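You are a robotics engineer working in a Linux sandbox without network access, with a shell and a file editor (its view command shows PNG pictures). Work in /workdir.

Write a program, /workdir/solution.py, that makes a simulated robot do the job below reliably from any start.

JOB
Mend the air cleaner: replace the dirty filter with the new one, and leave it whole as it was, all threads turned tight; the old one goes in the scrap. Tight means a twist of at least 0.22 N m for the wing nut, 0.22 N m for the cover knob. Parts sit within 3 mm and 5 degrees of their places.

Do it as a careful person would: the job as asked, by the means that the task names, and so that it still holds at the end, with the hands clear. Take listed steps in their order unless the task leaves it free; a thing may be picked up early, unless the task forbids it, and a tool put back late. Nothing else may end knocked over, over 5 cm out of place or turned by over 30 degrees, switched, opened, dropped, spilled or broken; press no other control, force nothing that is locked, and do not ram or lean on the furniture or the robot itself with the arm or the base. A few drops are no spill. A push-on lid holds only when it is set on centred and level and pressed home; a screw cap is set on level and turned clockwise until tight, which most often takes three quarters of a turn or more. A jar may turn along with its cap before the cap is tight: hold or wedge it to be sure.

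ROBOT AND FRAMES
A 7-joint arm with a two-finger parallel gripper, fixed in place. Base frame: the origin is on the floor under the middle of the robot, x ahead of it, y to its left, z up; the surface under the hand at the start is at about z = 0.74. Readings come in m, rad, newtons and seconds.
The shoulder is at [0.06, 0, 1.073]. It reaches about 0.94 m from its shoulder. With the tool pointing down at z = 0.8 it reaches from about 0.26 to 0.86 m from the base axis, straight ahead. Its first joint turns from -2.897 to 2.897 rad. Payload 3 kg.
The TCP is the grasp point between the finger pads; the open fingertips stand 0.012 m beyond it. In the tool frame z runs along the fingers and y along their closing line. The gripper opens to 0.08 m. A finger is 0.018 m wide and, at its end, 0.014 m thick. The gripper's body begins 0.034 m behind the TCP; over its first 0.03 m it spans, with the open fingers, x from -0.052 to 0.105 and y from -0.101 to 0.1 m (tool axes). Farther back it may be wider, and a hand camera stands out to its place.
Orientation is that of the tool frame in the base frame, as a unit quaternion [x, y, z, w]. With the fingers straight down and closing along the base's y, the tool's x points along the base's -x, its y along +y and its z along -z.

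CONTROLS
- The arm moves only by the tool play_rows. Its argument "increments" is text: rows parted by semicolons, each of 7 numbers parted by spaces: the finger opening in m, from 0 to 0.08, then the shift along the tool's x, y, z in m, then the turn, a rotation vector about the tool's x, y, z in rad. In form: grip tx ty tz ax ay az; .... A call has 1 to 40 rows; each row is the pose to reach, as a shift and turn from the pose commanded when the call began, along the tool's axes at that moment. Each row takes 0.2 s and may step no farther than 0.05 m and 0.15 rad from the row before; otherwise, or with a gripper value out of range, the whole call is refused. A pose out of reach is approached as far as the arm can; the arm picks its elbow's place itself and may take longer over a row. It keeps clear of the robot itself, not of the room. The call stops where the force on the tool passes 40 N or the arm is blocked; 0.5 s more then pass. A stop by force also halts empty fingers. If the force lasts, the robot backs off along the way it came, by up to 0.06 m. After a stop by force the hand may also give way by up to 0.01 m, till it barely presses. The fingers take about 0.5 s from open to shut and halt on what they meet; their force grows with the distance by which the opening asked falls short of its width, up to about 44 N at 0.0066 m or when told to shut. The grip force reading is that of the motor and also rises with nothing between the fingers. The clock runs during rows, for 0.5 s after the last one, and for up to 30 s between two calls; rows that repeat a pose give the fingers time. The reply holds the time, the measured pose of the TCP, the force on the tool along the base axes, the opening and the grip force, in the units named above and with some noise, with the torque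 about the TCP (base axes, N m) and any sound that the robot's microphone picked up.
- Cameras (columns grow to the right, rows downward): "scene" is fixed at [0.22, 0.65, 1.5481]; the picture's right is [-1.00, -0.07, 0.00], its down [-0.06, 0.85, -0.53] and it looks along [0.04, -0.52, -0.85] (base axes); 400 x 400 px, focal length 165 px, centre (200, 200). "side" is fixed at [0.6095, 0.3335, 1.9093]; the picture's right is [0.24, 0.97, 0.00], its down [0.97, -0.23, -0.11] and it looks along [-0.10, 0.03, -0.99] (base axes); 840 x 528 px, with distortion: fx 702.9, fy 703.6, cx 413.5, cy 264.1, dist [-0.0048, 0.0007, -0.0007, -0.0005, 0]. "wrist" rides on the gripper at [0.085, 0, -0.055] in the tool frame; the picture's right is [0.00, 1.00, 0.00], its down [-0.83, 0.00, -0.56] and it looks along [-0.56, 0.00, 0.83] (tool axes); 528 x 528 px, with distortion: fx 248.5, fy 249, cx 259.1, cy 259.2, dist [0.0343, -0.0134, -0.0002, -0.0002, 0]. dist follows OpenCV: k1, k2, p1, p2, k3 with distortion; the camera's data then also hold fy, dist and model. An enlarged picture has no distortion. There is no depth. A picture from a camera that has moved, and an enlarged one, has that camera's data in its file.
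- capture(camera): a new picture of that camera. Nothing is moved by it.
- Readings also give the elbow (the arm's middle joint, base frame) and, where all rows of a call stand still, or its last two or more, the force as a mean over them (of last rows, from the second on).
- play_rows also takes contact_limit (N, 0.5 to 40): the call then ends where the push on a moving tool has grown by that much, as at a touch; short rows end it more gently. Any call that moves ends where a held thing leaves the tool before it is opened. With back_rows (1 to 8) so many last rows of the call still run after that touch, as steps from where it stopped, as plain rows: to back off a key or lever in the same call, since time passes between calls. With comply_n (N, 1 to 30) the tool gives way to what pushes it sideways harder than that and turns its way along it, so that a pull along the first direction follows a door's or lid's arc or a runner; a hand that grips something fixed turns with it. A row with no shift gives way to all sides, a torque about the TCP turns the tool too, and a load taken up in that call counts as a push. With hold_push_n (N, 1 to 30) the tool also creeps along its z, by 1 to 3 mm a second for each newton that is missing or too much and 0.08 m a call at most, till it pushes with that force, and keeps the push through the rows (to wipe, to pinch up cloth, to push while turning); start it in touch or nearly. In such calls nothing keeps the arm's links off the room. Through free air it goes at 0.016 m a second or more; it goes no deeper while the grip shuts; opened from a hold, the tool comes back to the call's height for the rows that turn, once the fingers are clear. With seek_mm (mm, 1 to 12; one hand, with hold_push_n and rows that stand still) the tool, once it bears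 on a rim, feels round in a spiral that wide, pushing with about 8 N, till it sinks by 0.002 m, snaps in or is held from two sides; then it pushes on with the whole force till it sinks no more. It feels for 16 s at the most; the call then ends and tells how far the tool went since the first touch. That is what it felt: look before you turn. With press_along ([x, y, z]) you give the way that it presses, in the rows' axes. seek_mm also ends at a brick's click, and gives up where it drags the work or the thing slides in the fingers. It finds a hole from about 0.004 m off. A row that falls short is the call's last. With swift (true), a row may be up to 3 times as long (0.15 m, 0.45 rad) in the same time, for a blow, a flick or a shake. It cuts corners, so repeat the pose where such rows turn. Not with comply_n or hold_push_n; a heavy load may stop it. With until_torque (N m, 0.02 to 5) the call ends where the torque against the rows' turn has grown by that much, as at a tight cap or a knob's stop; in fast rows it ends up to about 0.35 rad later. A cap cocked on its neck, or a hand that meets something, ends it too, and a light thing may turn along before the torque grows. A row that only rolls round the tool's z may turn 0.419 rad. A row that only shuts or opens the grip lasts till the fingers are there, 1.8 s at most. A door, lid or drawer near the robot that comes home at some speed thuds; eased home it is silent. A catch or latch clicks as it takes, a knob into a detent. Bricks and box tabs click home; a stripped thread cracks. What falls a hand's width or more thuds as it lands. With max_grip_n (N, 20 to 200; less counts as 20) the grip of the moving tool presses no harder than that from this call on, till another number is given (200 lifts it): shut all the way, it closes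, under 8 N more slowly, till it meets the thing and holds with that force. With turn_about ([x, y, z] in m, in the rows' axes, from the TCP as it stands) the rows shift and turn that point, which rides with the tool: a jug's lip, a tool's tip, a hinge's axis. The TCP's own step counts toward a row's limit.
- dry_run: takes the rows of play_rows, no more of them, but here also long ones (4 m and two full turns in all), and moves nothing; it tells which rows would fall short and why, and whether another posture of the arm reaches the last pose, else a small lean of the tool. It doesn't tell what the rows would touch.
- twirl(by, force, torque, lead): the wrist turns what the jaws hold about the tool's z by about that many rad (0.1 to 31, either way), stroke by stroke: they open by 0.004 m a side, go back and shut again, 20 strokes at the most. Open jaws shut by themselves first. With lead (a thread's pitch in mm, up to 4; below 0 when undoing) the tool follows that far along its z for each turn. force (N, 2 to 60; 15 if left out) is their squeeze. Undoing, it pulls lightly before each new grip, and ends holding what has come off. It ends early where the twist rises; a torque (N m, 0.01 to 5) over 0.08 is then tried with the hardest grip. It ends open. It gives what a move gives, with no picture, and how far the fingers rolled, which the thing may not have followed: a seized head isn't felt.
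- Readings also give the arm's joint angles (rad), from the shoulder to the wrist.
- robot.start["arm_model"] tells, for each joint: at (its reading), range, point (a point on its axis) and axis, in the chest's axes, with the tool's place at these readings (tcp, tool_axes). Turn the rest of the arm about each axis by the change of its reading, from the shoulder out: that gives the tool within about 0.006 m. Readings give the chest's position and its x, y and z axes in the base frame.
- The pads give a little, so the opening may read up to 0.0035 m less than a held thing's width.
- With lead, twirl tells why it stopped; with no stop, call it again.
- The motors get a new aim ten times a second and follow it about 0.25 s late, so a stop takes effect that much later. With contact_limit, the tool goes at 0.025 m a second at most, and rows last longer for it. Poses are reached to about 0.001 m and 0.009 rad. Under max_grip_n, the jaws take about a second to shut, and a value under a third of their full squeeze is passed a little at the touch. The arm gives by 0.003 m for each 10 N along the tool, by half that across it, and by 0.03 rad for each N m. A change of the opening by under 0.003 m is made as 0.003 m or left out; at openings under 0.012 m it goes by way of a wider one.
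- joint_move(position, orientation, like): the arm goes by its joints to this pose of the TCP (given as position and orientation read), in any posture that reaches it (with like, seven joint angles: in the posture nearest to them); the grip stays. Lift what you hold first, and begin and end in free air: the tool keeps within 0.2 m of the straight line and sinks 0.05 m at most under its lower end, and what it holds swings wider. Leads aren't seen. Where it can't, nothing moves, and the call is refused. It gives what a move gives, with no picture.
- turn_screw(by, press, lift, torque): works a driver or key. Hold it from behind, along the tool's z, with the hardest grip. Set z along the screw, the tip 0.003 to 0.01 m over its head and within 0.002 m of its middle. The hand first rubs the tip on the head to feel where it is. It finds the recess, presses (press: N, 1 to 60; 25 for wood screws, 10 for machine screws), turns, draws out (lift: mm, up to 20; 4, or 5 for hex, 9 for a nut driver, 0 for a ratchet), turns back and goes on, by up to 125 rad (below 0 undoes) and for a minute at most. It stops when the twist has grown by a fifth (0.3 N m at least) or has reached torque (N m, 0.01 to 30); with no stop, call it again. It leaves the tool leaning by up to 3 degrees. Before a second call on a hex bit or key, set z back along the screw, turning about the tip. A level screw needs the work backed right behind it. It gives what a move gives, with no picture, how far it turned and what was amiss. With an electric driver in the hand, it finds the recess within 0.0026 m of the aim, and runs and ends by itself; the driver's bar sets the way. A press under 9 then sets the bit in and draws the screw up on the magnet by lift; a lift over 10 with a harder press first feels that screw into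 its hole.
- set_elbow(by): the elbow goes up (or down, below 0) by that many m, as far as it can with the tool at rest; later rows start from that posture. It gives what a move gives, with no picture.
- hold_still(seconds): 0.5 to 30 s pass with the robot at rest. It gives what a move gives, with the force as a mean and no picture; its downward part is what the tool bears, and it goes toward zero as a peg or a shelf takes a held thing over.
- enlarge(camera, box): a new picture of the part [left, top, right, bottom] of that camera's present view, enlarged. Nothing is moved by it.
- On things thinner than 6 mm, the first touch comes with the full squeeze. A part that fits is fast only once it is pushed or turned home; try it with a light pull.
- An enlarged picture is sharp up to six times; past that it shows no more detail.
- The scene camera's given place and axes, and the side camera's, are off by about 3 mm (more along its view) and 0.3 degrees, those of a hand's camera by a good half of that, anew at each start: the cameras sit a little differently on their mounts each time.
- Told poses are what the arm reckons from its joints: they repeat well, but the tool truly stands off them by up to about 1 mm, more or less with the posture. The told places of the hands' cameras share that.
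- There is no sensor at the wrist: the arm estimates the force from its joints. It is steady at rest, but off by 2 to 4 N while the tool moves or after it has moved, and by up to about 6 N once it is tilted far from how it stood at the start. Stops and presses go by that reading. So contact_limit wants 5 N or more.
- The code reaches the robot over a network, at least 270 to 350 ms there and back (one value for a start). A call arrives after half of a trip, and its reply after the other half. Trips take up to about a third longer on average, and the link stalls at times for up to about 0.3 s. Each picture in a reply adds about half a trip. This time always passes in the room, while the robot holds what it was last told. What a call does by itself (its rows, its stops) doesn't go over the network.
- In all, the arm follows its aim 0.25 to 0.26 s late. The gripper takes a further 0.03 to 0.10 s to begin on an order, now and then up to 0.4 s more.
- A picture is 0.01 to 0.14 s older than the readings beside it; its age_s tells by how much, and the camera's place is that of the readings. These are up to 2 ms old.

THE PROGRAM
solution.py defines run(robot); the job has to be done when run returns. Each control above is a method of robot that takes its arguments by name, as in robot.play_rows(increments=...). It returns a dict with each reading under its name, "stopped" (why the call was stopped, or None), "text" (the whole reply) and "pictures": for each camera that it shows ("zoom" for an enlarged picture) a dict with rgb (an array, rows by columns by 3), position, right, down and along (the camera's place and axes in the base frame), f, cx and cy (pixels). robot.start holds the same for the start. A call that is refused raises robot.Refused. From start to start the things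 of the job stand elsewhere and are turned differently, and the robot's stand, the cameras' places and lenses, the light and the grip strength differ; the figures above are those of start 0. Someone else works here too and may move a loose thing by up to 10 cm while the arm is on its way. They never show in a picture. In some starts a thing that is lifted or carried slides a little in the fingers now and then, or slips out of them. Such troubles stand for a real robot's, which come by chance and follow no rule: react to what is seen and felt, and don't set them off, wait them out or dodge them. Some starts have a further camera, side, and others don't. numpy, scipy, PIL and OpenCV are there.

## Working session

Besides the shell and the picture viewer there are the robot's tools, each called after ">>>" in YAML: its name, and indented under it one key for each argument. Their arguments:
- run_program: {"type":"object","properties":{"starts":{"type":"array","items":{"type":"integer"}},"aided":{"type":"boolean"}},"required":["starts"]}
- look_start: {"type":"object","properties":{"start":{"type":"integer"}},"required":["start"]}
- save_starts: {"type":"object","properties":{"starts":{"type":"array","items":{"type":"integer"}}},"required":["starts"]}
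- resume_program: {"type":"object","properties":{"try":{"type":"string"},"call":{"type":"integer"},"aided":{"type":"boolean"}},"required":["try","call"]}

Start 0 reads:
time_s: 0.0
position: [0.428, 0.1241, 1.1554]
orientation: [-0.001, 1.0, 0.0, 0.0]
force: [0.0, 0.0, 0.0]
ft_torque: [0.0, 0.0, 0.0]
opening: 0.08
grip_force: 0.1
joint angles: [0.276, -0.541, 0.04, 2.384, 0.023, 1.299, 0.304]
elbow: [-0.0289, -0.0221, 1.3859]
chest position: [0.0, 0.0001, 1.0729]
chest axes: [[1.0, 0.0, 0.0], [0.0, 1.0, 0.0], [0.0, 0.0, 1.0]]
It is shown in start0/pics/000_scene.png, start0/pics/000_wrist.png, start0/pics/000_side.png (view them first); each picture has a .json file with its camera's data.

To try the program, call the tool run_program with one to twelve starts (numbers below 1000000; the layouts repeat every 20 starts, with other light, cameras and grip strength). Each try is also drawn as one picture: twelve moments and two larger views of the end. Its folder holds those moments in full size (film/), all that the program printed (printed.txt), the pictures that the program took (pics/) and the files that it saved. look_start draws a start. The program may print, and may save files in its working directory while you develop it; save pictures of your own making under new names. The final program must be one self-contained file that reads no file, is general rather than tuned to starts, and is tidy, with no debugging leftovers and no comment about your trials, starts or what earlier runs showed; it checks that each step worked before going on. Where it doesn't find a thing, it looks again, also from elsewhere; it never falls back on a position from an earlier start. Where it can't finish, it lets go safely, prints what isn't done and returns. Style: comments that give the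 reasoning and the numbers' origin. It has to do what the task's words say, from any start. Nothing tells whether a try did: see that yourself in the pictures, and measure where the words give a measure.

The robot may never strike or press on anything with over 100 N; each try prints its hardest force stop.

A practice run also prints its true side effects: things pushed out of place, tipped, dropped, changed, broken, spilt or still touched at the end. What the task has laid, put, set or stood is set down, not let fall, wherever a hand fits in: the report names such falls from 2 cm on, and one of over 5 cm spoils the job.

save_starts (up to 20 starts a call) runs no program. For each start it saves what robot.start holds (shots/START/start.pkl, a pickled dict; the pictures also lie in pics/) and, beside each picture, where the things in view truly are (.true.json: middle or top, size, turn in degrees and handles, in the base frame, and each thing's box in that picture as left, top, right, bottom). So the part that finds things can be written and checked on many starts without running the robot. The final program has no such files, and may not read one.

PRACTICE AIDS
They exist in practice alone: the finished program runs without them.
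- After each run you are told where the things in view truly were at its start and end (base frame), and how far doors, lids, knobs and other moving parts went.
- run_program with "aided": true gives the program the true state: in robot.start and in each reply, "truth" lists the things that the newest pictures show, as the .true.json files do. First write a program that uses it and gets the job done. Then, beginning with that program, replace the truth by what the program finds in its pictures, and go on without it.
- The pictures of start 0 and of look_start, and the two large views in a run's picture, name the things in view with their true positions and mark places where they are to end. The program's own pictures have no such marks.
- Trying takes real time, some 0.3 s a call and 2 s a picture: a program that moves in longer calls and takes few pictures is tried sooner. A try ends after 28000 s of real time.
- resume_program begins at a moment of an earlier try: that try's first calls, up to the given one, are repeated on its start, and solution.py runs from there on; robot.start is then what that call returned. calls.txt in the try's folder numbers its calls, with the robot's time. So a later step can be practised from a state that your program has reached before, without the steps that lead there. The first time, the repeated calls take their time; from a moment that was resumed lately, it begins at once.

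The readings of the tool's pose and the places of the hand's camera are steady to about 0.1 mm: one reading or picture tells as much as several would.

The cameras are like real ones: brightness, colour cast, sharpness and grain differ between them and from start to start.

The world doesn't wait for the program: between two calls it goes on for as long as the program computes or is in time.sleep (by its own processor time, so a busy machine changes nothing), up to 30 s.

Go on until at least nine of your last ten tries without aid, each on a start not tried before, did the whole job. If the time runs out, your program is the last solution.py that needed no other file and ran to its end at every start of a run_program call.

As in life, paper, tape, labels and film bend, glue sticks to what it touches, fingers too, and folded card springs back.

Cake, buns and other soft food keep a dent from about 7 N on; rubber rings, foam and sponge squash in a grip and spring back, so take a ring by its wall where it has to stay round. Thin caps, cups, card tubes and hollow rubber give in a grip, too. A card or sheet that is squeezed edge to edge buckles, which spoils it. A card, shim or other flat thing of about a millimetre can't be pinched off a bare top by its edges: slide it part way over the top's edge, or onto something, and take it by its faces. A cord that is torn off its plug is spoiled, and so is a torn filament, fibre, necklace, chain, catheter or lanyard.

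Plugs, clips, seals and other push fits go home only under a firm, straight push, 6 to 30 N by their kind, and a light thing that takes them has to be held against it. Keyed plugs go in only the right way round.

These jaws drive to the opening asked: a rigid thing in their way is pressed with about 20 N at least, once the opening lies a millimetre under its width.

```bash
cd /workdir; ls -laR . | head -50; cat start0/pics/*.json; nproc; free -g; python3 -c "import cv2, numpy, scipy; print(cv2.__version__, numpy.__version__, scipy.__version__)"
```

```text
.:
total 16
drwxr-xr-x  4 agent agent 4096 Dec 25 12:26 .
drwxr-xr-x 22 root  root  4096 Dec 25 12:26 ..
drwxr-xr-x  2 agent agent 4096 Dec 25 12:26 pics
drwxr-xr-x  3 agent agent 4096 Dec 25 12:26 start0

./pics:
total 8
drwxr-xr-x 2 agent agent 4096 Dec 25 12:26 .
drwxr-xr-x 4 agent agent 4096 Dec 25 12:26 ..

./start0:
total 12
drwxr-xr-x 3 agent agent 4096 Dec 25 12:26 .
drwxr-xr-x 4 agent agent 4096 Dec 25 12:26 ..
drwxr-xr-x 2 agent agent 4096 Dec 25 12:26 pics

./start0/pics:
total 1096
drwxr-xr-x 2 agent agent   4096 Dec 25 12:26 .
drwxr-xr-x 3 agent agent   4096 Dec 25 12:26 ..
-rw-r--r-- 1 agent agent    193 Jan  1  1970 000_scene.json
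-rw-r--r-- 1 agent agent 266833 Jan  1  1970 000_scene.png
-rw-r--r-- 1 agent agent    277 Jan  1  1970 000_side.json
-rw-r--r-- 1 agent agent 506451 Jan  1  1970 000_side.png
-rw-r--r-- 1 agent agent    272 Jan  1  1970 000_wrist.json
-rw-r--r-- 1 agent agent 319623 Jan  1  1970 000_wrist.png
{"position": [0.22, 0.65, 1.5481], "right": [-0.9976, -0.0687, 0.0], "down": [-0.0584, 0.8489, -0.5252], "along": [0.0361, -0.524, -0.851], "f": 165.1, "cx": 200.0, "cy": 200.0, "age_s": 0.103}{"position": [0.6095, 0.3335, 1.9093], "right": [0.2361, 0.9717, 0.0], "down": [0.9662, -0.2348, -0.1068], "along": [-0.1038, 0.0252, -0.9943], "f": 702.9, "cx": 413.5, "cy": 264.1, "fy": 703.6, "dist": [-0.0048, 0.0007, -0.0007, -0.0005, 0], "model": "radial", "age_s": 0.086}{"position": [0.3425, 0.1238, 1.21], "right": [-0.0008, 1.0, 0.0007], "down": [0.8277, 0.0002, 0.5612], "along": [0.5612, 0.001, -0.8277], "f": 248.5, "cx": 259.1, "cy": 259.2, "fy": 249.0, "dist": [0.0343, -0.0134, -0.0002, -0.0002, 0], "model": "radial", "age_s": 0.043}2
               total        used        free      shared  buff/cache   available
Mem:               3           0           3           0           0           3
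Swap:              0           0           0
4.12.0 2.3.5 1.16.1
```

View /workdir/start0/pics/000_scene.png

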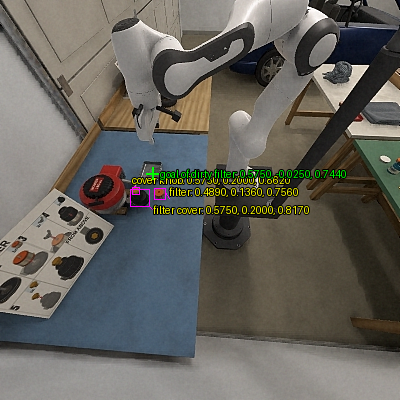

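View /workdir/start0/pics/000_wrist.png

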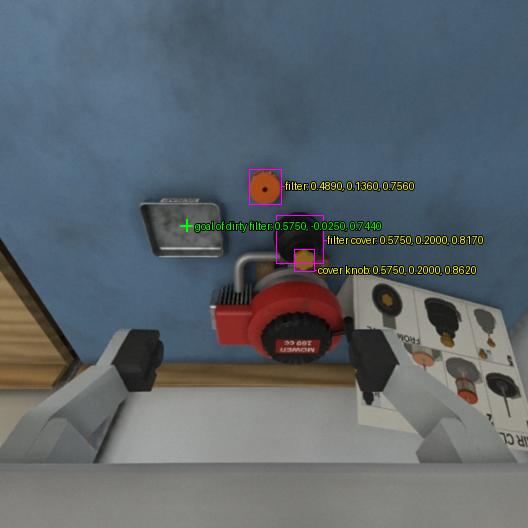

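View /workdir/start0/pics/000_side.png

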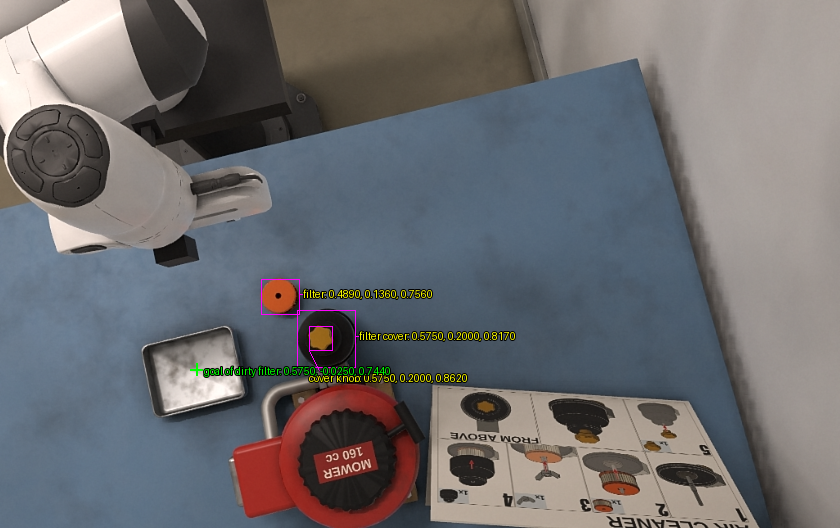

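>>> save_starts:
  starts: [0,1,2,3,4,5,6,7,8,9,10,11,12,13,14,15,16,17,18,19]

```text
shots/0: start.pkl, pics/000_scene.true.json, pics/000_wrist.true.json, pics/000_side.true.json
shots/1: start.pkl, pics/000_scene.true.json, pics/000_wrist.true.json, pics/000_side.true.json
shots/2: start.pkl, pics/000_scene.true.json, pics/000_wrist.true.json, pics/000_side.true.json
shots/3: start.pkl, pics/000_scene.true.json, pics/000_wrist.true.json, pics/000_side.true.json
shots/4: start.pkl, pics/000_scene.true.json, pics/000_wrist.true.json, pics/000_side.true.json
shots/5: start.pkl, pics/000_scene.true.json, pics/000_wrist.true.json, pics/000_side.true.json
shots/6: start.pkl, pics/000_scene.true.json, pics/000_wrist.true.json, pics/000_side.true.json
shots/7: start.pkl, pics/000_scene.true.json, pics/000_wrist.true.json, pics/000_side.true.json
shots/8: start.pkl, pics/000_scene.true.json, pics/000_wrist.true.json, pics/000_side.true.json
shots/9: start.pkl, pics/000_scene.true.json, pics/000_wrist.true.json, pics/000_side.true.json
shots/10: start.pkl, pics/000_scene.true.json, pics/000_wrist.true.json, pics/000_side.true.json
shots/11: start.pkl, pics/000_scene.true.json, pics/000_wrist.true.json, pics/000_side.true.json
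shots/12: start.pkl, pics/000_scene.true.json, pics/000_wrist.true.json, pics/000_side.true.json
shots/13: start.pkl, pics/000_scene.true.json, pics/000_wrist.true.json, pics/000_side.true.json
shots/14: start.pkl, pics/000_scene.true.json, pics/000_wrist.true.json, pics/000_side.true.json
shots/15: start.pkl, pics/000_scene.true.json, pics/000_wrist.true.json, pics/000_side.true.json
shots/16: start.pkl, pics/000_scene.true.json, pics/000_wrist.true.json, pics/000_side.true.json
shots/17: start.pkl, pics/000_scene.true.json, pics/000_wrist.true.json, pics/000_side.true.json
shots/18: start.pkl, pics/000_scene.true.json, pics/000_wrist.true.json, pics/000_side.true.json
shots/19: start.pkl, pics/000_scene.true.json, pics/000_wrist.true.json, pics/000_side.true.json
```

```bash
cd /workdir; ls shots/0 shots/0/pics; cat shots/0/pics/000_wrist.true.json; echo; python3 -c "
import pickle
d=pickle.load(open('shots/0/start.pkl','rb'))
for k,v in d.items():
    if k=='pictures':
        for c,p in v.items(): print(c,{a:(b.shape if a=='rgb' else b) for a,b in p.items()})
    else: print(k,':',v)
"
```

```text
shots/0:
pics
start.pkl

shots/0/pics:
000_scene.json
000_scene.png
000_scene.true.json
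000_side.json
000_side.png
000_side.true.json
000_wrist.json
000_wrist.png
000_wrist.true.json
{"time_s": 0.0, "things": [{"name": "filter", "centre": [0.489, 0.136, 0.756], "size": [0.056, 0.056, 0.032], "yaw": -50.0, "tilt": 0, "foot_top_z": [0.74, 0.772], "box": [249, 169, 281, 204]}, {"name": "filter cover", "centre": [0.575, 0.2, 0.817], "size": [0.086, 0.084, 0.066], "yaw": -90.0, "tilt": 0, "foot_top_z": [0.784, 0.85], "box": [276, 215, 323, 263]}, {"name": "cover knob", "centre": [0.575, 0.2, 0.862], "size": [0.036, 0.036, 0.025], "yaw": -90.0, "tilt": 0, "foot_top_z": [0.85, 0.875], "box": [294, 249, 314, 271]}, {"name": "scrap", "top": [0.575, -0.025, 0.744], "size": [0.138, 0.108], "yaw": -90.0}]}
stopped : None
text : time_s: 0.0
position: [0.428, 0.1241, 1.1554]
orientation: [-0.001, 1.0, 0.0, 0.0]
force: [0.0, 0.0, 0.0]
ft_torque: [0.0, 0.0, 0.0]
opening: 0.08
grip_force: 0.1
joint angles: [0.276, -0.541, 0.04, 2.384, 0.023, 1.299, 0.304]
elbow: [-0.0289, -0.0221, 1.3859]
chest position: [0.0, 0.0001, 1.0729]
chest axes: [[1.0, 0.0, 0.0], [0.0, 1.0, 0.0], [0.0, 0.0, 1.0]]
time_s : 0.0
position : [0.428, 0.1241, 1.1554]
orientation : [-0.001, 1.0, 0.0, 0.0]
force : [0.0, 0.0, 0.0]
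ft_torque : [0.0, 0.0, 0.0]
opening : 0.08
grip_force : 0.1
joint angles : [0.276, -0.541, 0.04, 2.384, 0.023, 1.299, 0.304]
elbow : [-0.0289, -0.0221, 1.3859]
chest position : [0.0, 0.0001, 1.0729]
chest axes : [[1.0, 0.0, 0.0], [0.0, 1.0, 0.0], [0.0, 0.0, 1.0]]
scene {'position': array([0.22  , 0.65  , 1.5481]), 'right': array([-0.9976, -0.0687,  0.    ]), 'down': array([-0.0584,  0.8489, -0.5252]), 'along': array([ 0.0361, -0.524 , -0.851 ]), 'f': 165.1, 'cx': 200.0, 'cy': 200.0, 'age_s': 0.103, 'rgb': (400, 400, 3)}
wrist {'position': array([0.3425, 0.1238, 1.21  ]), 'right': array([-8.e-04,  1.e+00,  7.e-04]), 'down': array([8.277e-01, 2.000e-04, 5.612e-01]), 'along': array([ 0.5612,  0.001 , -0.8277]), 'f': 248.5, 'cx': 259.1, 'cy': 259.2, 'fy': 249.0, 'dist': array([ 0.0343, -0.0134, -0.0002, -0.0002,  0.    ]), 'model': 'radial', 'age_s': 0.043, 'rgb': (528, 528, 3)}
side {'position': array([0.6095, 0.3335, 1.9093]), 'right': array([0.2361, 0.9717, 0.    ]), 'down': array([ 0.9662, -0.2348, -0.1068]), 'along': array([-0.1038,  0.0252, -0.9943]), 'f': 702.9, 'cx': 413.5, 'cy': 264.1, 'fy': 703.6, 'dist': array([-0.0048,  0.0007, -0.0007, -0.0005,  0.    ]), 'model': 'radial', 'age_s': 0.086, 'rgb': (528, 840, 3)}
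arm_model : {'at': [0.27646, -0.54035, 0.04049, 2.38377, 0.02217, 1.29818, 0.30404], 'range': [[-2.86234, 2.86234], [-1.72788, 1.72788], [-2.86234, 2.86234], [0.10472, 3.03687], [-2.86234, 2.86234], [-0.57596, 3.12414], [-3.64774, 2.07694]], 'point': [[0.06, 0.0, 0.0], [0.06, 0.0, 0.0], [-0.0964, -0.0444, 0.271], [-0.0293, -0.0219, 0.3134], [0.344, 0.0977, 0.2893], [0.344, 0.0977, 0.2893], [0.4279, 0.1242, 0.1823]], 'axis': [[0.0, 0.0, 1.0], [-0.273, 0.962, 0.0], [-0.495, -0.1405, 0.8575], [-0.3061, 0.9518, -0.0208], [0.9184, 0.2895, -0.2695], [-0.3005, 0.9538, 0.0006], [-0.0004, 0.0005, -1.0]], 'slides': [False, False, False, False, False, False, False], 'tcp': [0.4279, 0.1242, 0.0823], 'tool_axes': [[-1.0, -0.0011, 0.0004], [-0.0011, 1.0, 0.0005], [-0.0004, 0.0005, -1.0]]}
```

```bash
cd /workdir; cat > mont.py <<'E'
import pickle,cv2,numpy as np,json
for cam,sz in (('wrist',(400,400)),('side',(504,317))):
    ims=[]
    for s in range(20):
        d=pickle.load(open(f'shots/{s}/start.pkl','rb'))
        im=d['pictures'][cam]['rgb'][:,:,::-1] if cam in d['pictures'] else np.zeros((10,10,3),np.uint8)
        im=cv2.resize(im,sz,interpolation=cv2.INTER_AREA).copy()
        cv2.putText(im,str(s),(5,25),0,0.8,(0,255,0),2)
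        ims.append(im)
    n=5 if cam=='wrist' else 4
    cv2.imwrite(f'm_{cam}.png',np.vstack([np.hstack(ims[i:i+n]) for i in range(0,20,n)]))
for s in range(20):
    d=pickle.load(open(f'shots/{s}/start.pkl','rb'))
    print(s,np.round(d['position'],3),np.round(d['orientation'],2),d['chest position'] if 'chest position' in d else '')
    t=json.load(open(f'shots/{s}/pics/000_side.true.json'))
    print('   ',t if s==1 else '')
E
python3 mont.py
```

```text
0 [0.428 0.124 1.155] [-0.  1.  0.  0.] [0.0, 0.0001, 1.0729]
    
1 [0.006 0.377 1.142] [0. 1. 0. 0.] [0.0001, -0.0, 1.0729]
    {'time_s': 0.0, 'things': [{'name': 'filter', 'centre': [0.301, 0.604, 0.756], 'size': [0.056, 0.056, 0.032], 'yaw': -130.0, 'tilt': 0, 'foot_top_z': [0.74, 0.772], 'box': [301, 301, 335, 336]}, {'name': 'filter cover', 'centre': [0.513, 0.583, 0.817], 'size': [0.086, 0.084, 0.066], 'yaw': -45.0, 'tilt': 0, 'foot_top_z': [0.784, 0.85], 'box': [411, 259, 462, 311]}, {'name': 'cover knob', 'centre': [0.513, 0.583, 0.862], 'size': [0.036, 0.036, 0.025], 'yaw': -45.0, 'tilt': 0, 'foot_top_z': [0.85, 0.875], 'box': [427, 258, 449, 278]}, {'name': 'scrap', 'top': [0.672, 0.424, 0.744], 'size': [0.138, 0.108], 'yaw': -45.0}]}
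2 [ 0.354 -0.221  1.118] [-0.  1. -0.  0.] [-0.0, -0.0001, 1.073]
    
3 [0.163 0.514 1.083] [0. 1. 0. 0.] [-0.0, -0.0, 1.0729]
    
4 [0.417 0.248 1.052] [0. 1. 0. 0.] [0.0001, 0.0001, 1.0732]
    
5 [0.164 0.533 1.129] [0. 1. 0. 0.] [0.0001, -0.0001, 1.073]
    
6 [0.493 0.258 1.058] [0. 1. 0. 0.] [0.0, 0.0, 1.073]
    
7 [0.475 0.193 1.104] [0. 1. 0. 0.] [0.0001, 0.0002, 1.0729]
    
8 [-0.064  0.468  1.061] [ 0.  1. -0.  0.] [-0.0001, -0.0002, 1.073]
    
9 [0.102 0.543 1.088] [0. 1. 0. 0.] [-0.0002, 0.0, 1.073]
    
10 [0.146 0.54  1.151] [-0.  1.  0.  0.] [0.0001, -0.0, 1.0729]
    
11 [0.406 0.165 1.104] [0. 1. 0. 0.] [-0.0001, 0.0, 1.073]
    
12 [0.417 0.12  1.095] [0. 1. 0. 0.] [0.0002, -0.0001, 1.073]
    
13 [0.062 0.424 1.134] [ 0.  1. -0. -0.] [-0.0, -0.0001, 1.0731]
    
14 [0.35  0.378 1.148] [-0.  1.  0.  0.] [-0.0002, 0.0001, 1.0733]
    
15 [-0.102  0.474  1.097] [0. 1. 0. 0.] [0.0001, -0.0001, 1.0729]
    
16 [0.055 0.408 1.132] [0. 1. 0. 0.] [-0.0001, -0.0001, 1.073]
    
17 [0.222 0.394 1.086] [-0.  1.  0.  0.] [0.0, 0.0001, 1.0729]
    
18 [0.393 0.117 1.117] [0. 1. 0. 0.] [-0.0001, 0.0, 1.073]
    
19 [0.397 0.247 1.134] [ 0.  1. -0.  0.] [-0.0, 0.0001, 1.0729]
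    
```

View /workdir/m_wrist.png

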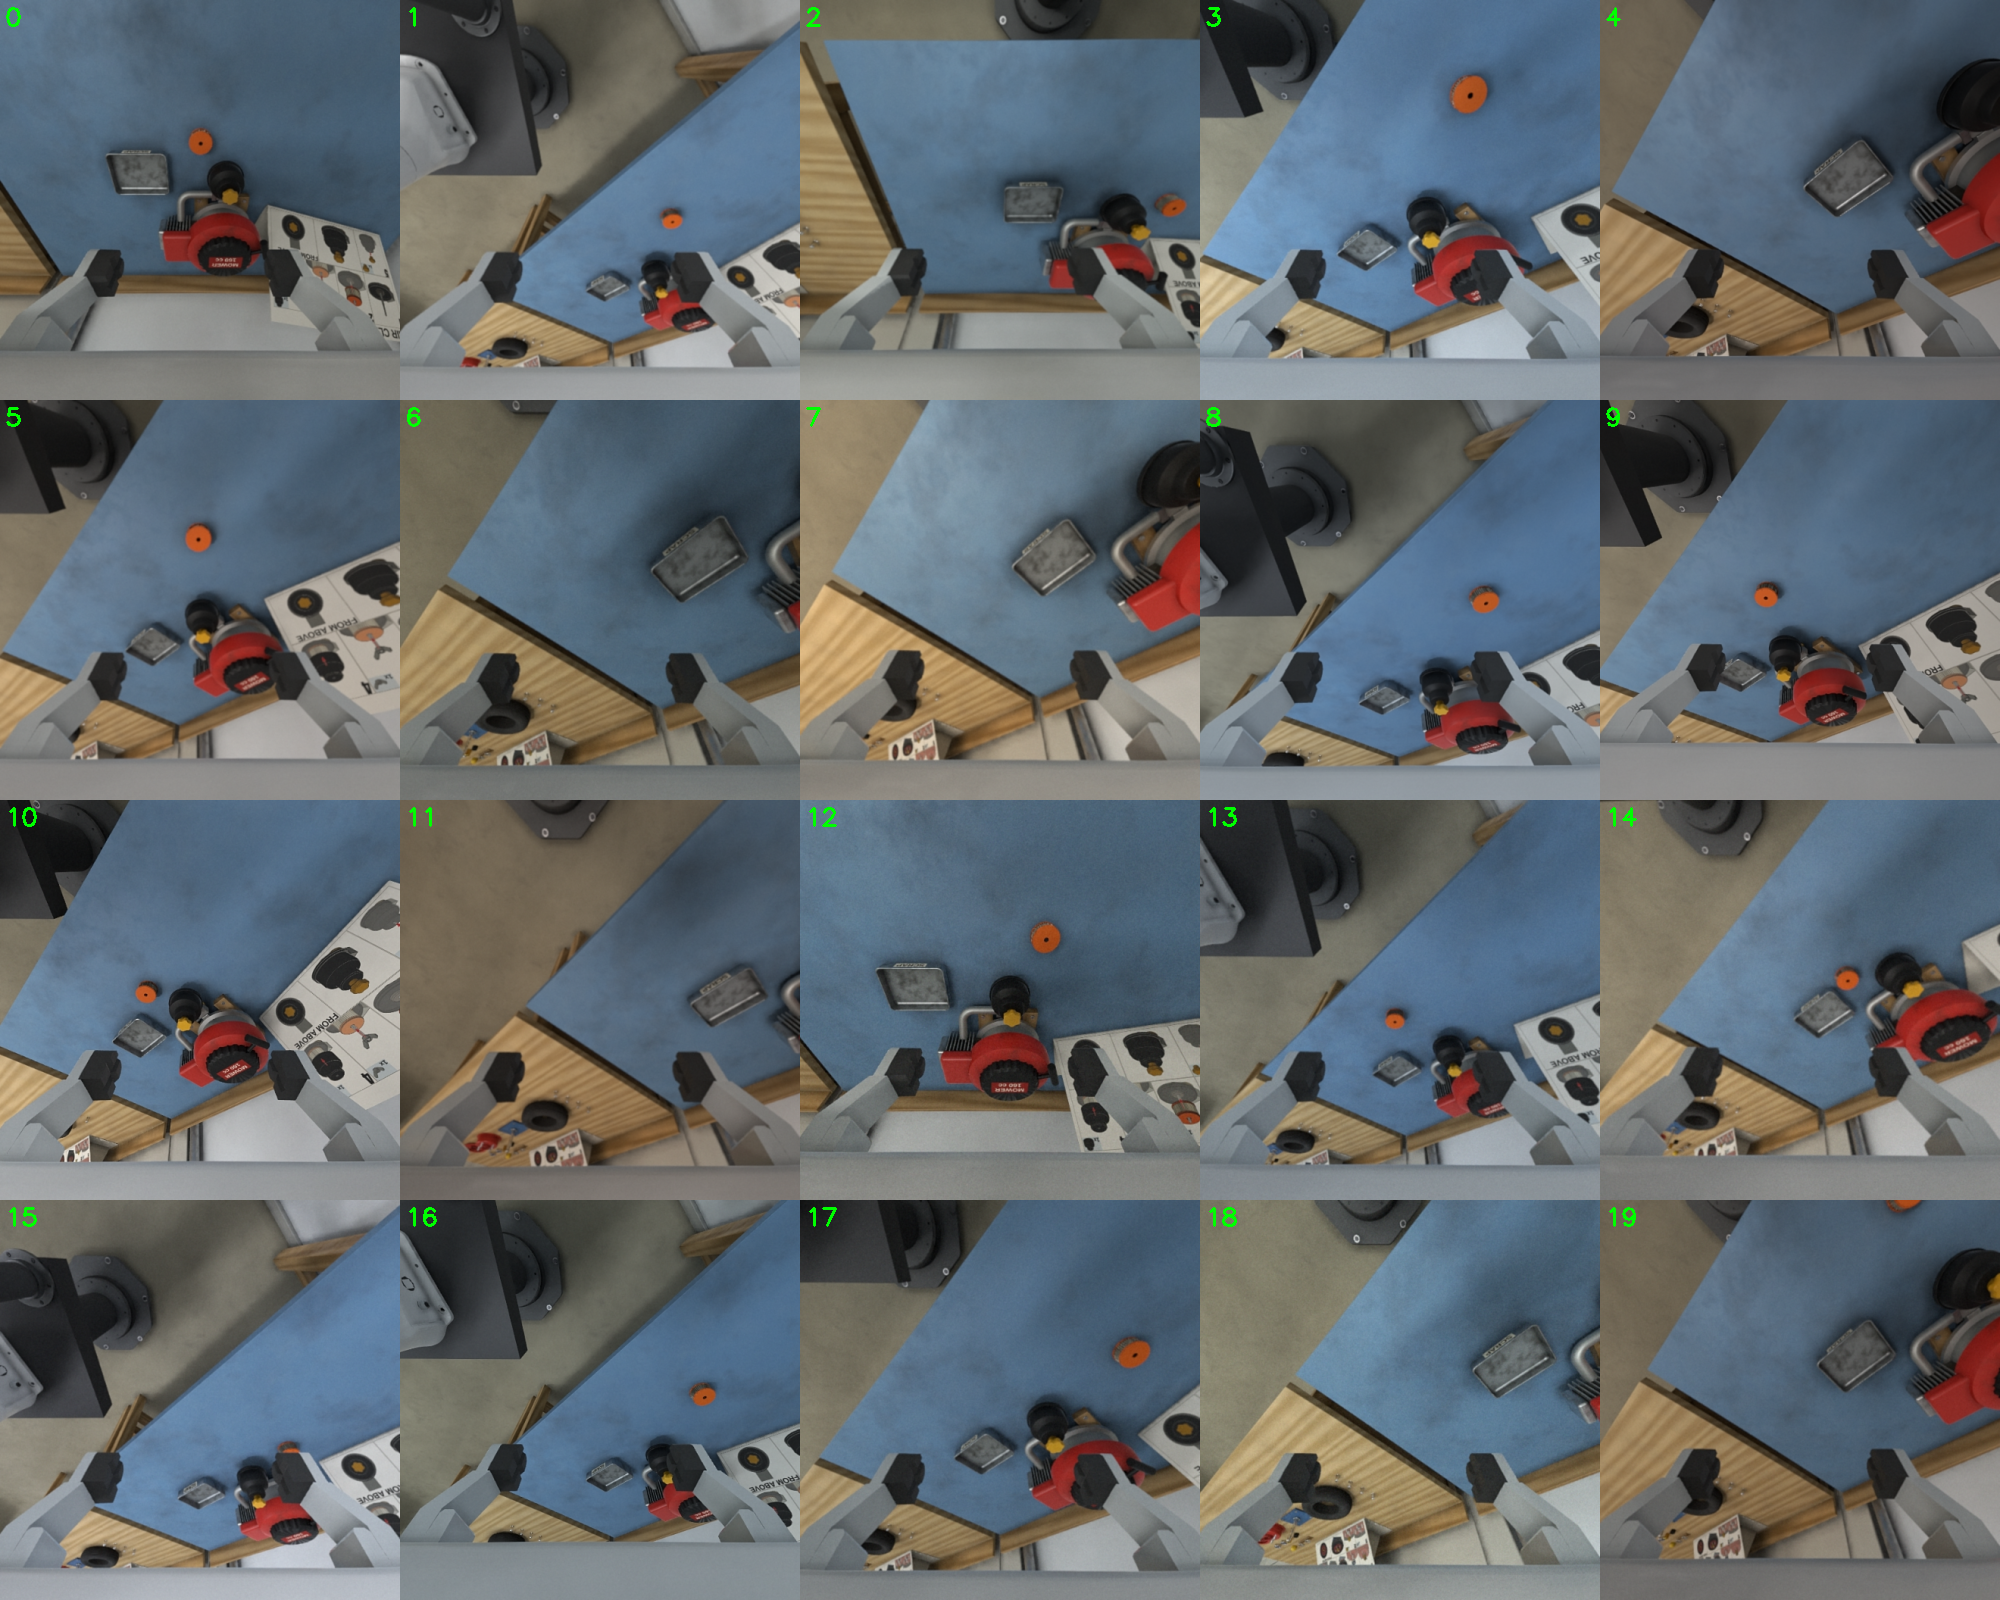

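View /workdir/m_side.png

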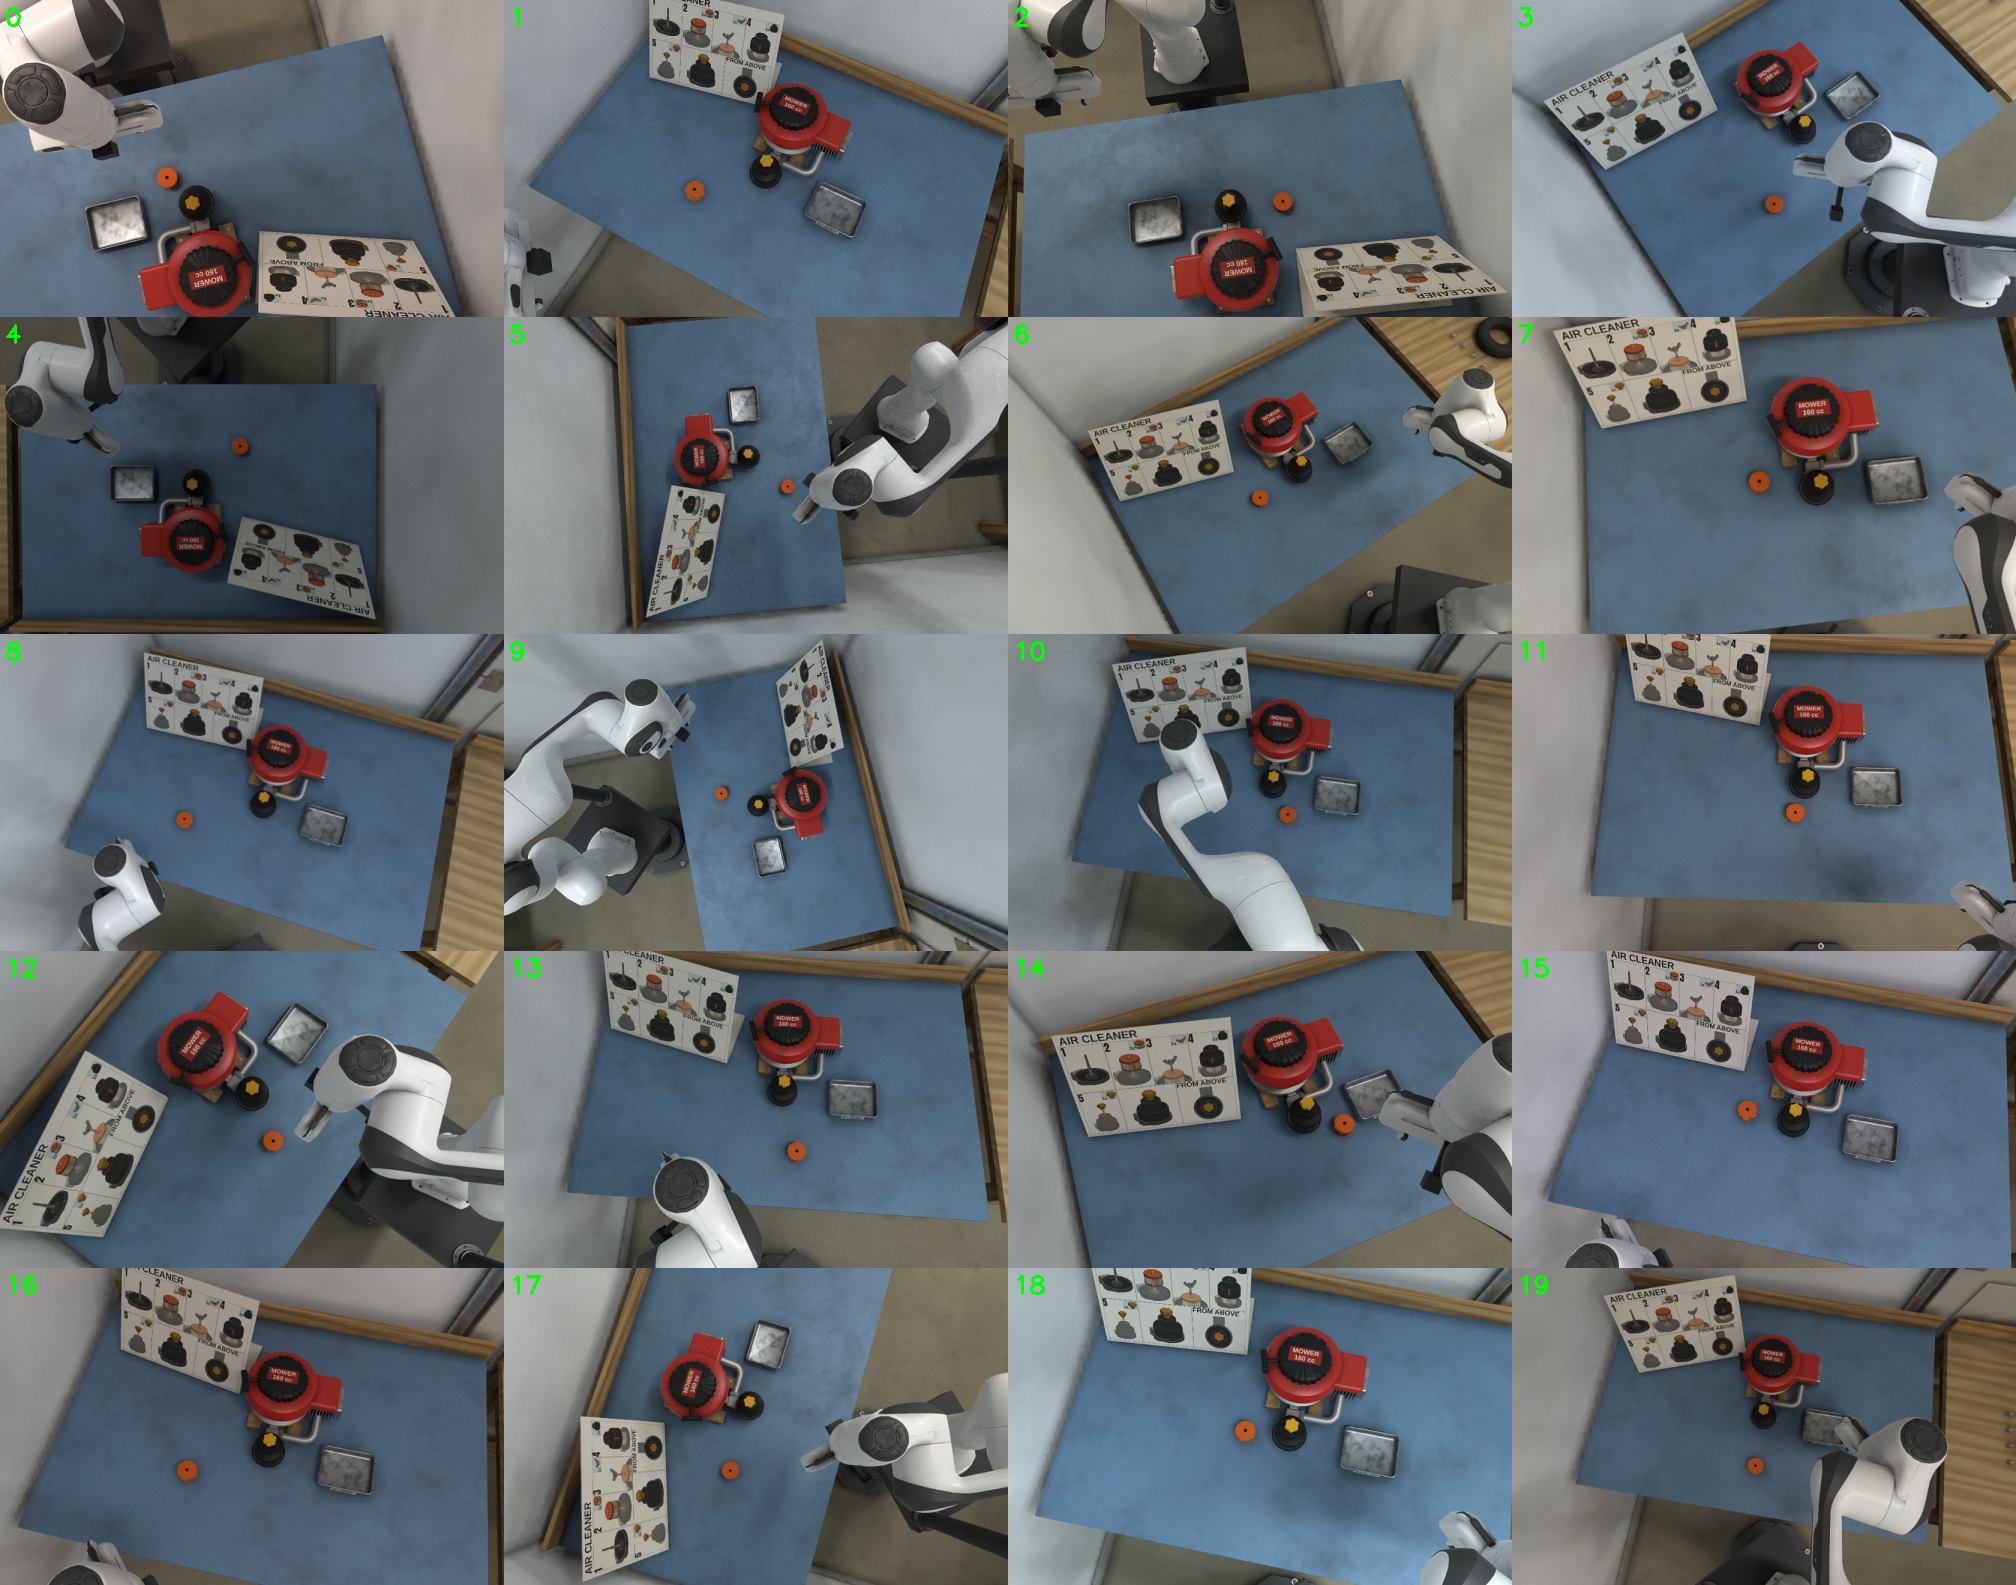

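```bash
cd /workdir; python3 -c "
import json,numpy as np
for s in range(20):
    T={}
    for c in ('side','wrist','scene'):
        for t in json.load(open(f'shots/{s}/pics/000_{c}.true.json'))['things']: T[t['name']]=t
    print(s,' | '.join(f\"{k} {t.get('centre',t.get('top'))} {t['size']} {t['yaw']}\" for k,t in sorted(T.items())))
"
```

```text
0 cover knob [0.575, 0.2, 0.862] [0.036, 0.036, 0.025] -90.0 | filter [0.489, 0.136, 0.756] [0.056, 0.056, 0.032] -50.0 | filter cover [0.575, 0.2, 0.817] [0.086, 0.084, 0.066] -90.0 | scrap [0.575, -0.025, 0.744] [0.138, 0.108] -90.0
1 cover knob [0.513, 0.583, 0.862] [0.036, 0.036, 0.025] -45.0 | filter [0.301, 0.604, 0.756] [0.056, 0.056, 0.032] -130.0 | filter cover [0.513, 0.583, 0.817] [0.086, 0.084, 0.066] -45.0 | scrap [0.672, 0.424, 0.744] [0.138, 0.108] -45.0
2 cover knob [0.575, 0.1, 0.862] [0.036, 0.036, 0.025] -90.0 | filter [0.583, 0.254, 0.756] [0.056, 0.056, 0.032] -9.0 | filter cover [0.575, 0.1, 0.817] [0.086, 0.084, 0.066] -90.0 | scrap [0.575, -0.125, 0.744] [0.138, 0.108] -90.0 | scrap tray [0.575, -0.125, 0.755] [0.15, 0.12, 0.03] -90.0
3 cover knob [0.371, 0.583, 0.862] [0.036, 0.036, 0.025] -45.0 | filter [0.121, 0.639, 0.756] [0.056, 0.056, 0.032] 172.0 | filter cover [0.371, 0.583, 0.817] [0.086, 0.084, 0.066] -45.0 | scrap [0.53, 0.424, 0.744] [0.138, 0.108] -45.0
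4 cover knob [0.371, 0.513, 0.862] [0.036, 0.036, 0.025] -45.0 | filter [0.178, 0.528, 0.756] [0.056, 0.056, 0.032] 149.0 | filter cover [0.371, 0.513, 0.817] [0.086, 0.084, 0.066] -45.0 | scrap [0.53, 0.354, 0.744] [0.138, 0.108] -45.0 | scrap tray [0.53, 0.354, 0.755] [0.15, 0.12, 0.03] -45.0
5 cover knob [0.407, 0.548, 0.862] [0.036, 0.036, 0.025] -45.0 | filter [0.207, 0.537, 0.756] [0.056, 0.056, 0.032] -63.0 | filter cover [0.407, 0.548, 0.817] [0.086, 0.084, 0.066] -45.0 | scrap [0.566, 0.389, 0.744] [0.138, 0.108] -45.0
6 cover knob [0.407, 0.619, 0.862] [0.036, 0.036, 0.025] -45.0 | filter [0.282, 0.734, 0.756] [0.056, 0.056, 0.032] 54.0 | filter cover [0.407, 0.619, 0.817] [0.086, 0.084, 0.066] -45.0 | scrap [0.566, 0.46, 0.744] [0.138, 0.108] -45.0 | scrap tray [0.566, 0.46, 0.755] [0.15, 0.12, 0.03] -45.0
7 cover knob [0.407, 0.477, 0.862] [0.036, 0.036, 0.025] -45.0 | filter [0.327, 0.609, 0.756] [0.056, 0.056, 0.032] -81.0 | filter cover [0.407, 0.477, 0.817] [0.086, 0.084, 0.066] -45.0 | scrap [0.566, 0.318, 0.744] [0.138, 0.108] -45.0 | scrap tray [0.566, 0.318, 0.755] [0.15, 0.12, 0.03] -45.0
8 cover knob [0.371, 0.583, 0.862] [0.036, 0.036, 0.025] -45.0 | filter [0.104, 0.669, 0.756] [0.056, 0.056, 0.032] 79.0 | filter cover [0.371, 0.583, 0.817] [0.086, 0.084, 0.066] -45.0 | scrap [0.53, 0.424, 0.744] [0.138, 0.108] -45.0
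9 cover knob [0.442, 0.513, 0.862] [0.036, 0.036, 0.025] -45.0 | filter [0.277, 0.47, 0.756] [0.056, 0.056, 0.032] 106.0 | filter cover [0.442, 0.513, 0.817] [0.086, 0.084, 0.066] -45.0 | scrap [0.601, 0.354, 0.744] [0.138, 0.108] -45.0
10 cover knob [0.371, 0.513, 0.862] [0.036, 0.036, 0.025] -45.0 | filter [0.352, 0.403, 0.756] [0.056, 0.056, 0.032] -178.0 | filter cover [0.371, 0.513, 0.817] [0.086, 0.084, 0.066] -45.0 | scrap [0.53, 0.354, 0.744] [0.138, 0.108] -45.0
11 cover knob [0.442, 0.654, 0.862] [0.036, 0.036, 0.025] -45.0 | filter [0.362, 0.611, 0.756] [0.056, 0.056, 0.032] -50.0 | filter cover [0.442, 0.654, 0.817] [0.086, 0.084, 0.066] -45.0 | scrap [0.601, 0.495, 0.744] [0.138, 0.108] -45.0
12 cover knob [0.575, 0.15, 0.862] [0.036, 0.036, 0.025] -90.0 | filter [0.452, 0.22, 0.756] [0.056, 0.056, 0.032] 80.0 | filter cover [0.575, 0.15, 0.817] [0.086, 0.084, 0.066] -90.0 | scrap [0.575, -0.075, 0.744] [0.138, 0.108] -90.0 | scrap tray [0.575, -0.075, 0.755] [0.15, 0.12, 0.03] -90.0
13 cover knob [0.442, 0.583, 0.862] [0.036, 0.036, 0.025] -45.0 | filter [0.351, 0.418, 0.756] [0.056, 0.056, 0.032] 84.0 | filter cover [0.442, 0.583, 0.817] [0.086, 0.084, 0.066] -45.0 | scrap [0.601, 0.424, 0.744] [0.138, 0.108] -45.0
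14 cover knob [0.477, 0.619, 0.862] [0.036, 0.036, 0.025] -45.0 | filter [0.511, 0.512, 0.756] [0.056, 0.056, 0.032] -42.0 | filter cover [0.477, 0.619, 0.817] [0.086, 0.084, 0.066] -45.0 | scrap [0.636, 0.46, 0.744] [0.138, 0.108] -45.0
15 cover knob [0.371, 0.654, 0.862] [0.036, 0.036, 0.025] -45.0 | filter [0.286, 0.762, 0.756] [0.056, 0.056, 0.032] 107.0 | filter cover [0.371, 0.654, 0.817] [0.086, 0.084, 0.066] -45.0 | scrap [0.53, 0.495, 0.744] [0.138, 0.108] -45.0
16 cover knob [0.477, 0.619, 0.862] [0.036, 0.036, 0.025] -45.0 | filter [0.259, 0.699, 0.756] [0.056, 0.056, 0.032] 167.0 | filter cover [0.477, 0.619, 0.817] [0.086, 0.084, 0.066] -45.0 | scrap [0.636, 0.46, 0.744] [0.138, 0.108] -45.0
17 cover knob [0.442, 0.513, 0.862] [0.036, 0.036, 0.025] -45.0 | filter [0.286, 0.67, 0.756] [0.056, 0.056, 0.032] -82.0 | filter cover [0.442, 0.513, 0.817] [0.086, 0.084, 0.066] -45.0 | scrap [0.601, 0.354, 0.744] [0.138, 0.108] -45.0
18 cover knob [0.336, 0.548, 0.862] [0.036, 0.036, 0.025] -45.0 | filter [0.244, 0.625, 0.756] [0.056, 0.056, 0.032] -60.0 | filter cover [0.336, 0.548, 0.817] [0.086, 0.084, 0.066] -45.0 | scrap [0.495, 0.389, 0.744] [0.138, 0.108] -45.0
19 cover knob [0.336, 0.548, 0.862] [0.036, 0.036, 0.025] -45.0 | filter [0.21, 0.422, 0.756] [0.056, 0.056, 0.032] -22.0 | filter cover [0.336, 0.548, 0.817] [0.086, 0.084, 0.066] -45.0 | scrap [0.495, 0.389, 0.744] [0.138, 0.108] -45.0 | scrap tray [0.495, 0.389, 0.755] [0.15, 0.12, 0.03] -45.0
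```

```bash
cd /workdir; cat > base.py <<'E'
import numpy as np, cv2
from scipy.spatial.transform import Rotation as Rot

def down(yaw):
    """tool pointing down; yaw = heading of the camera's look (0: base +x)"""
    return Rot.from_euler('z', yaw) * Rot.from_quat([0, 1, 0, 0])

class Arm:
    def __init__(s, robot):
        s.r = robot
        s.last = robot.start
        s.p = np.array(robot.start['position'], float)
        s.R = Rot.from_quat(robot.start['orientation'])
        s.g = 0.08
    def sync(s):
        s.p = np.array(s.last['position'], float); s.R = Rot.from_quat(s.last['orientation'])
    def rows(s, poses, **kw):
        txt = ';'.join('%.4f ' % g + ' '.join('%.5f' % v for v in np.r_[s.R.inv().apply(p - s.p), (s.R.inv() * R).as_rotvec()]) for g, p, R in poses)
        s.last = s.r.play_rows(increments=txt, **kw)
        s.g, s.p, s.R = poses[-1]
        if s.last['stopped']:
            print('STOP', s.last['stopped']); s.sync()
        return s.last
    def go(s, p=None, R=None, g=None, step=0.04, hold=0, **kw):
        p = s.p if p is None else np.array(p, float); R = s.R if R is None else R; g = s.g if g is None else g
        rv = (s.R.inv() * R).as_rotvec()
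        n = int(max(1, np.ceil(np.linalg.norm(p - s.p) / step), np.ceil(np.linalg.norm(rv) / 0.14)))
        poses = [(g, s.p + (p - s.p) * k / n, s.R * Rot.from_rotvec(rv * k / n)) for k in range(1, n + 1)] + [(g, p, R)] * hold
        while poses:
            out = s.rows(poses[:40], **kw); poses = poses[40:]
            if out['stopped']: break
        return out
def show(tag, o):
    print('==', tag); print(o['text'])
    if 'truth' in o: print('truth', o['truth'])
E
cat base.py > solution.py; cat >> solution.py <<'E'
def run(robot):
    a = Arm(robot)
    print(robot.start.keys()); show('start', robot.start)
    o = robot.enlarge(camera='side', box=[420, 370, 760, 528]); show('zoom', o)
    c = np.array([0.575, 0.2, 0.875])
    o = a.go(c + [0, 0, 0.15], down(0)); show('over', o); print(o['pictures'].keys())
    o = robot.capture(camera='wrist'); show('cap', o)
    o = a.go(c + [0, 0, 0.05], down(0)); show('over', o)
    o = robot.capture(camera='wrist')
    o = robot.enlarge(camera='wrist', box=[160, 160, 360, 360]); show('zoom', o); print({k: v for k, v in o['pictures']['zoom'].items() if k != 'rgb'})
    a.go(c + [0, 0, 0.15], down(0))
    a.go([0.52, 0.48, 1.02], down(0))
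    o = robot.capture(camera='wrist')
    o = robot.enlarge(camera='wrist', box=[64, 100, 464, 400])
    a.go([0.42, 0.2, 1.0], down(0))
    a.go([0.42, 0.2, 0.85], down(0) * Rot.from_euler('y', -0.3))
    o = robot.capture(camera='wrist')
    o = robot.enlarge(camera='wrist', box=[160, 160, 360, 360])
    a.go([0.42, 0.2, 1.0], down(0))
E
```

```text
(no output)
```

>>> run_program:
  starts: [0]
  aided: true

```text
start 0: the program ran to its end; ended at 19 s after 15 calls; force stops 0; side effects: none; picture: runs/002_start0/film.png
truly, at the start (base frame, m): filter middle [0.489, 0.136, 0.756], turned -50.0 degrees; filter cover middle [0.575, 0.2, 0.817], turned -90.0 degrees; cover knob middle [0.575, 0.2, 0.862], turned -90.0 degrees; scrap top [0.575, -0.025, 0.744], turned -90.0 degrees
truly, at the end (base frame, m): filter middle [0.489, 0.136, 0.756], turned -50.0 degrees; filter cover middle [0.575, 0.2, 0.817], turned -90.0 degrees; cover knob middle [0.575, 0.2, 0.862], turned -90.0 degrees; scrap top [0.575, -0.025, 0.744], turned -90.0 degrees; scrap tray middle [0.575, -0.025, 0.755], turned -90.0 degrees
0.0}, {'name': 'scrap tray', 'centre': [0.575, -0.025, 0.755], 'size': [0.15, 0.12, 0.03], 'yaw': -90.0, 'tilt': 0, 'foot_top_z': [0.74, 0.77]}]
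== over
time_s: 4.5
position: [0.5752, 0.2, 0.9249]
orientation: [-0.001, 1.0, 0.0, 0.0]
force: [0.2, -0.5, 0.3]
ft_torque: [0.03, 0.1, -0.11]
opening: 0.08
grip_force: 0.1
joint angles: [0.283, 0.216, 0.087, 2.201, -0.028, 0.728, 0.389]
elbow: [0.1998, 0.0479, 1.3641]
joints allow a turn about the tool's z of: [1.745, -4.189]
chest position: [-0.0001, 0.0001, 1.0729]
chest axes: [[1.0, 0.0, 0.0001], [0.0, 1.0, 0.0], [-0.0001, 0.0, 1.0]]
truth [{'name': 'filter', 'centre': [0.489, 0.136, 0.756], 'size': [0.056, 0.056, 0.032], 'yaw': -50.0, 'tilt': 0, 'foot_top_z': [0.74, 0.772]}, {'name': 'filter cover', 'centre': [0.575, 0.2, 0.817], 'size': [0.086, 0.084, 0.066], 'yaw': -90.0, 'tilt': 0, 'foot_top_z': [0.784, 0.85]}, {'name': 'cover knob', 'centre': [0.575, 0.2, 0.862], 'size': [0.036, 0.036, 0.025], 'yaw': -90.0, 'tilt': 0, 'foot_top_z': [0.85, 0.875]}, {'name': 'scrap', 'top': [0.575, -0.025, 0.744], 'size': [0.138, 0.108], 'yaw': -90.0}, {'name': 'scrap tray', 'centre': [0.575, -0.025, 0.755], 'size': [0.15, 0.12, 0.03], 'yaw': -90.0, 'tilt': 0, 'foot_top_z': [0.74, 0.77]}, {'name': 'air cleaner leaflet', 'centre': [0.843, 0.517, 0.873], 'size': [0.42, 0.193, 0.265], 'yaw': -107.0, 'tilt': 0, 'foot_top_z': [0.74, 1.005]}]
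== zoom
2.65 times; it has an f, cx and cy of its own
truth [{'name': 'filter', 'centre': [0.489, 0.136, 0.756], 'size': [0.056, 0.056, 0.032], 'yaw': -50.0, 'tilt': 0, 'foot_top_z': [0.74, 0.772]}, {'name': 'filter cover', 'centre': [0.575, 0.2, 0.817], 'size': [0.086, 0.084, 0.066], 'yaw': -90.0, 'tilt': 0, 'foot_top_z': [0.784, 0.85]}, {'name': 'cover knob', 'centre': [0.575, 0.2, 0.862], 'size': [0.036, 0.036, 0.025], 'yaw': -90.0, 'tilt': 0, 'foot_top_z': [0.85, 0.875]}, {'name': 'scrap', 'top': [0.575, -0.025, 0.744], 'size': [0.138, 0.108], 'yaw': -90.0}, {'name': 'scrap tray', 'centre': [0.575, -0.025, 0.755], 'size': [0.15, 0.12, 0.03], 'yaw': -90.0, 'tilt': 0, 'foot_top_z': [0.74, 0.77]}, {'name': 'air cleaner leaflet', 'centre': [0.843, 0.517, 0.873], 'size': [0.42, 0.193, 0.265], 'yaw': -107.0, 'tilt': 0, 'foot_top_z': [0.74, 1.005]}]
{'position': array([0.4894, 0.2   , 0.9797]), 'right': array([-4.e-04,  1.e+00,  2.e-04]), 'down': array([8.277e-01, 2.000e-04, 5.612e-01]), 'along': array([ 5.612e-01,  3.000e-04, -8.277e-01]), 'f': 659.4, 'cx': 261.5, 'cy': 261.8, 'age_s': 0.029}
```

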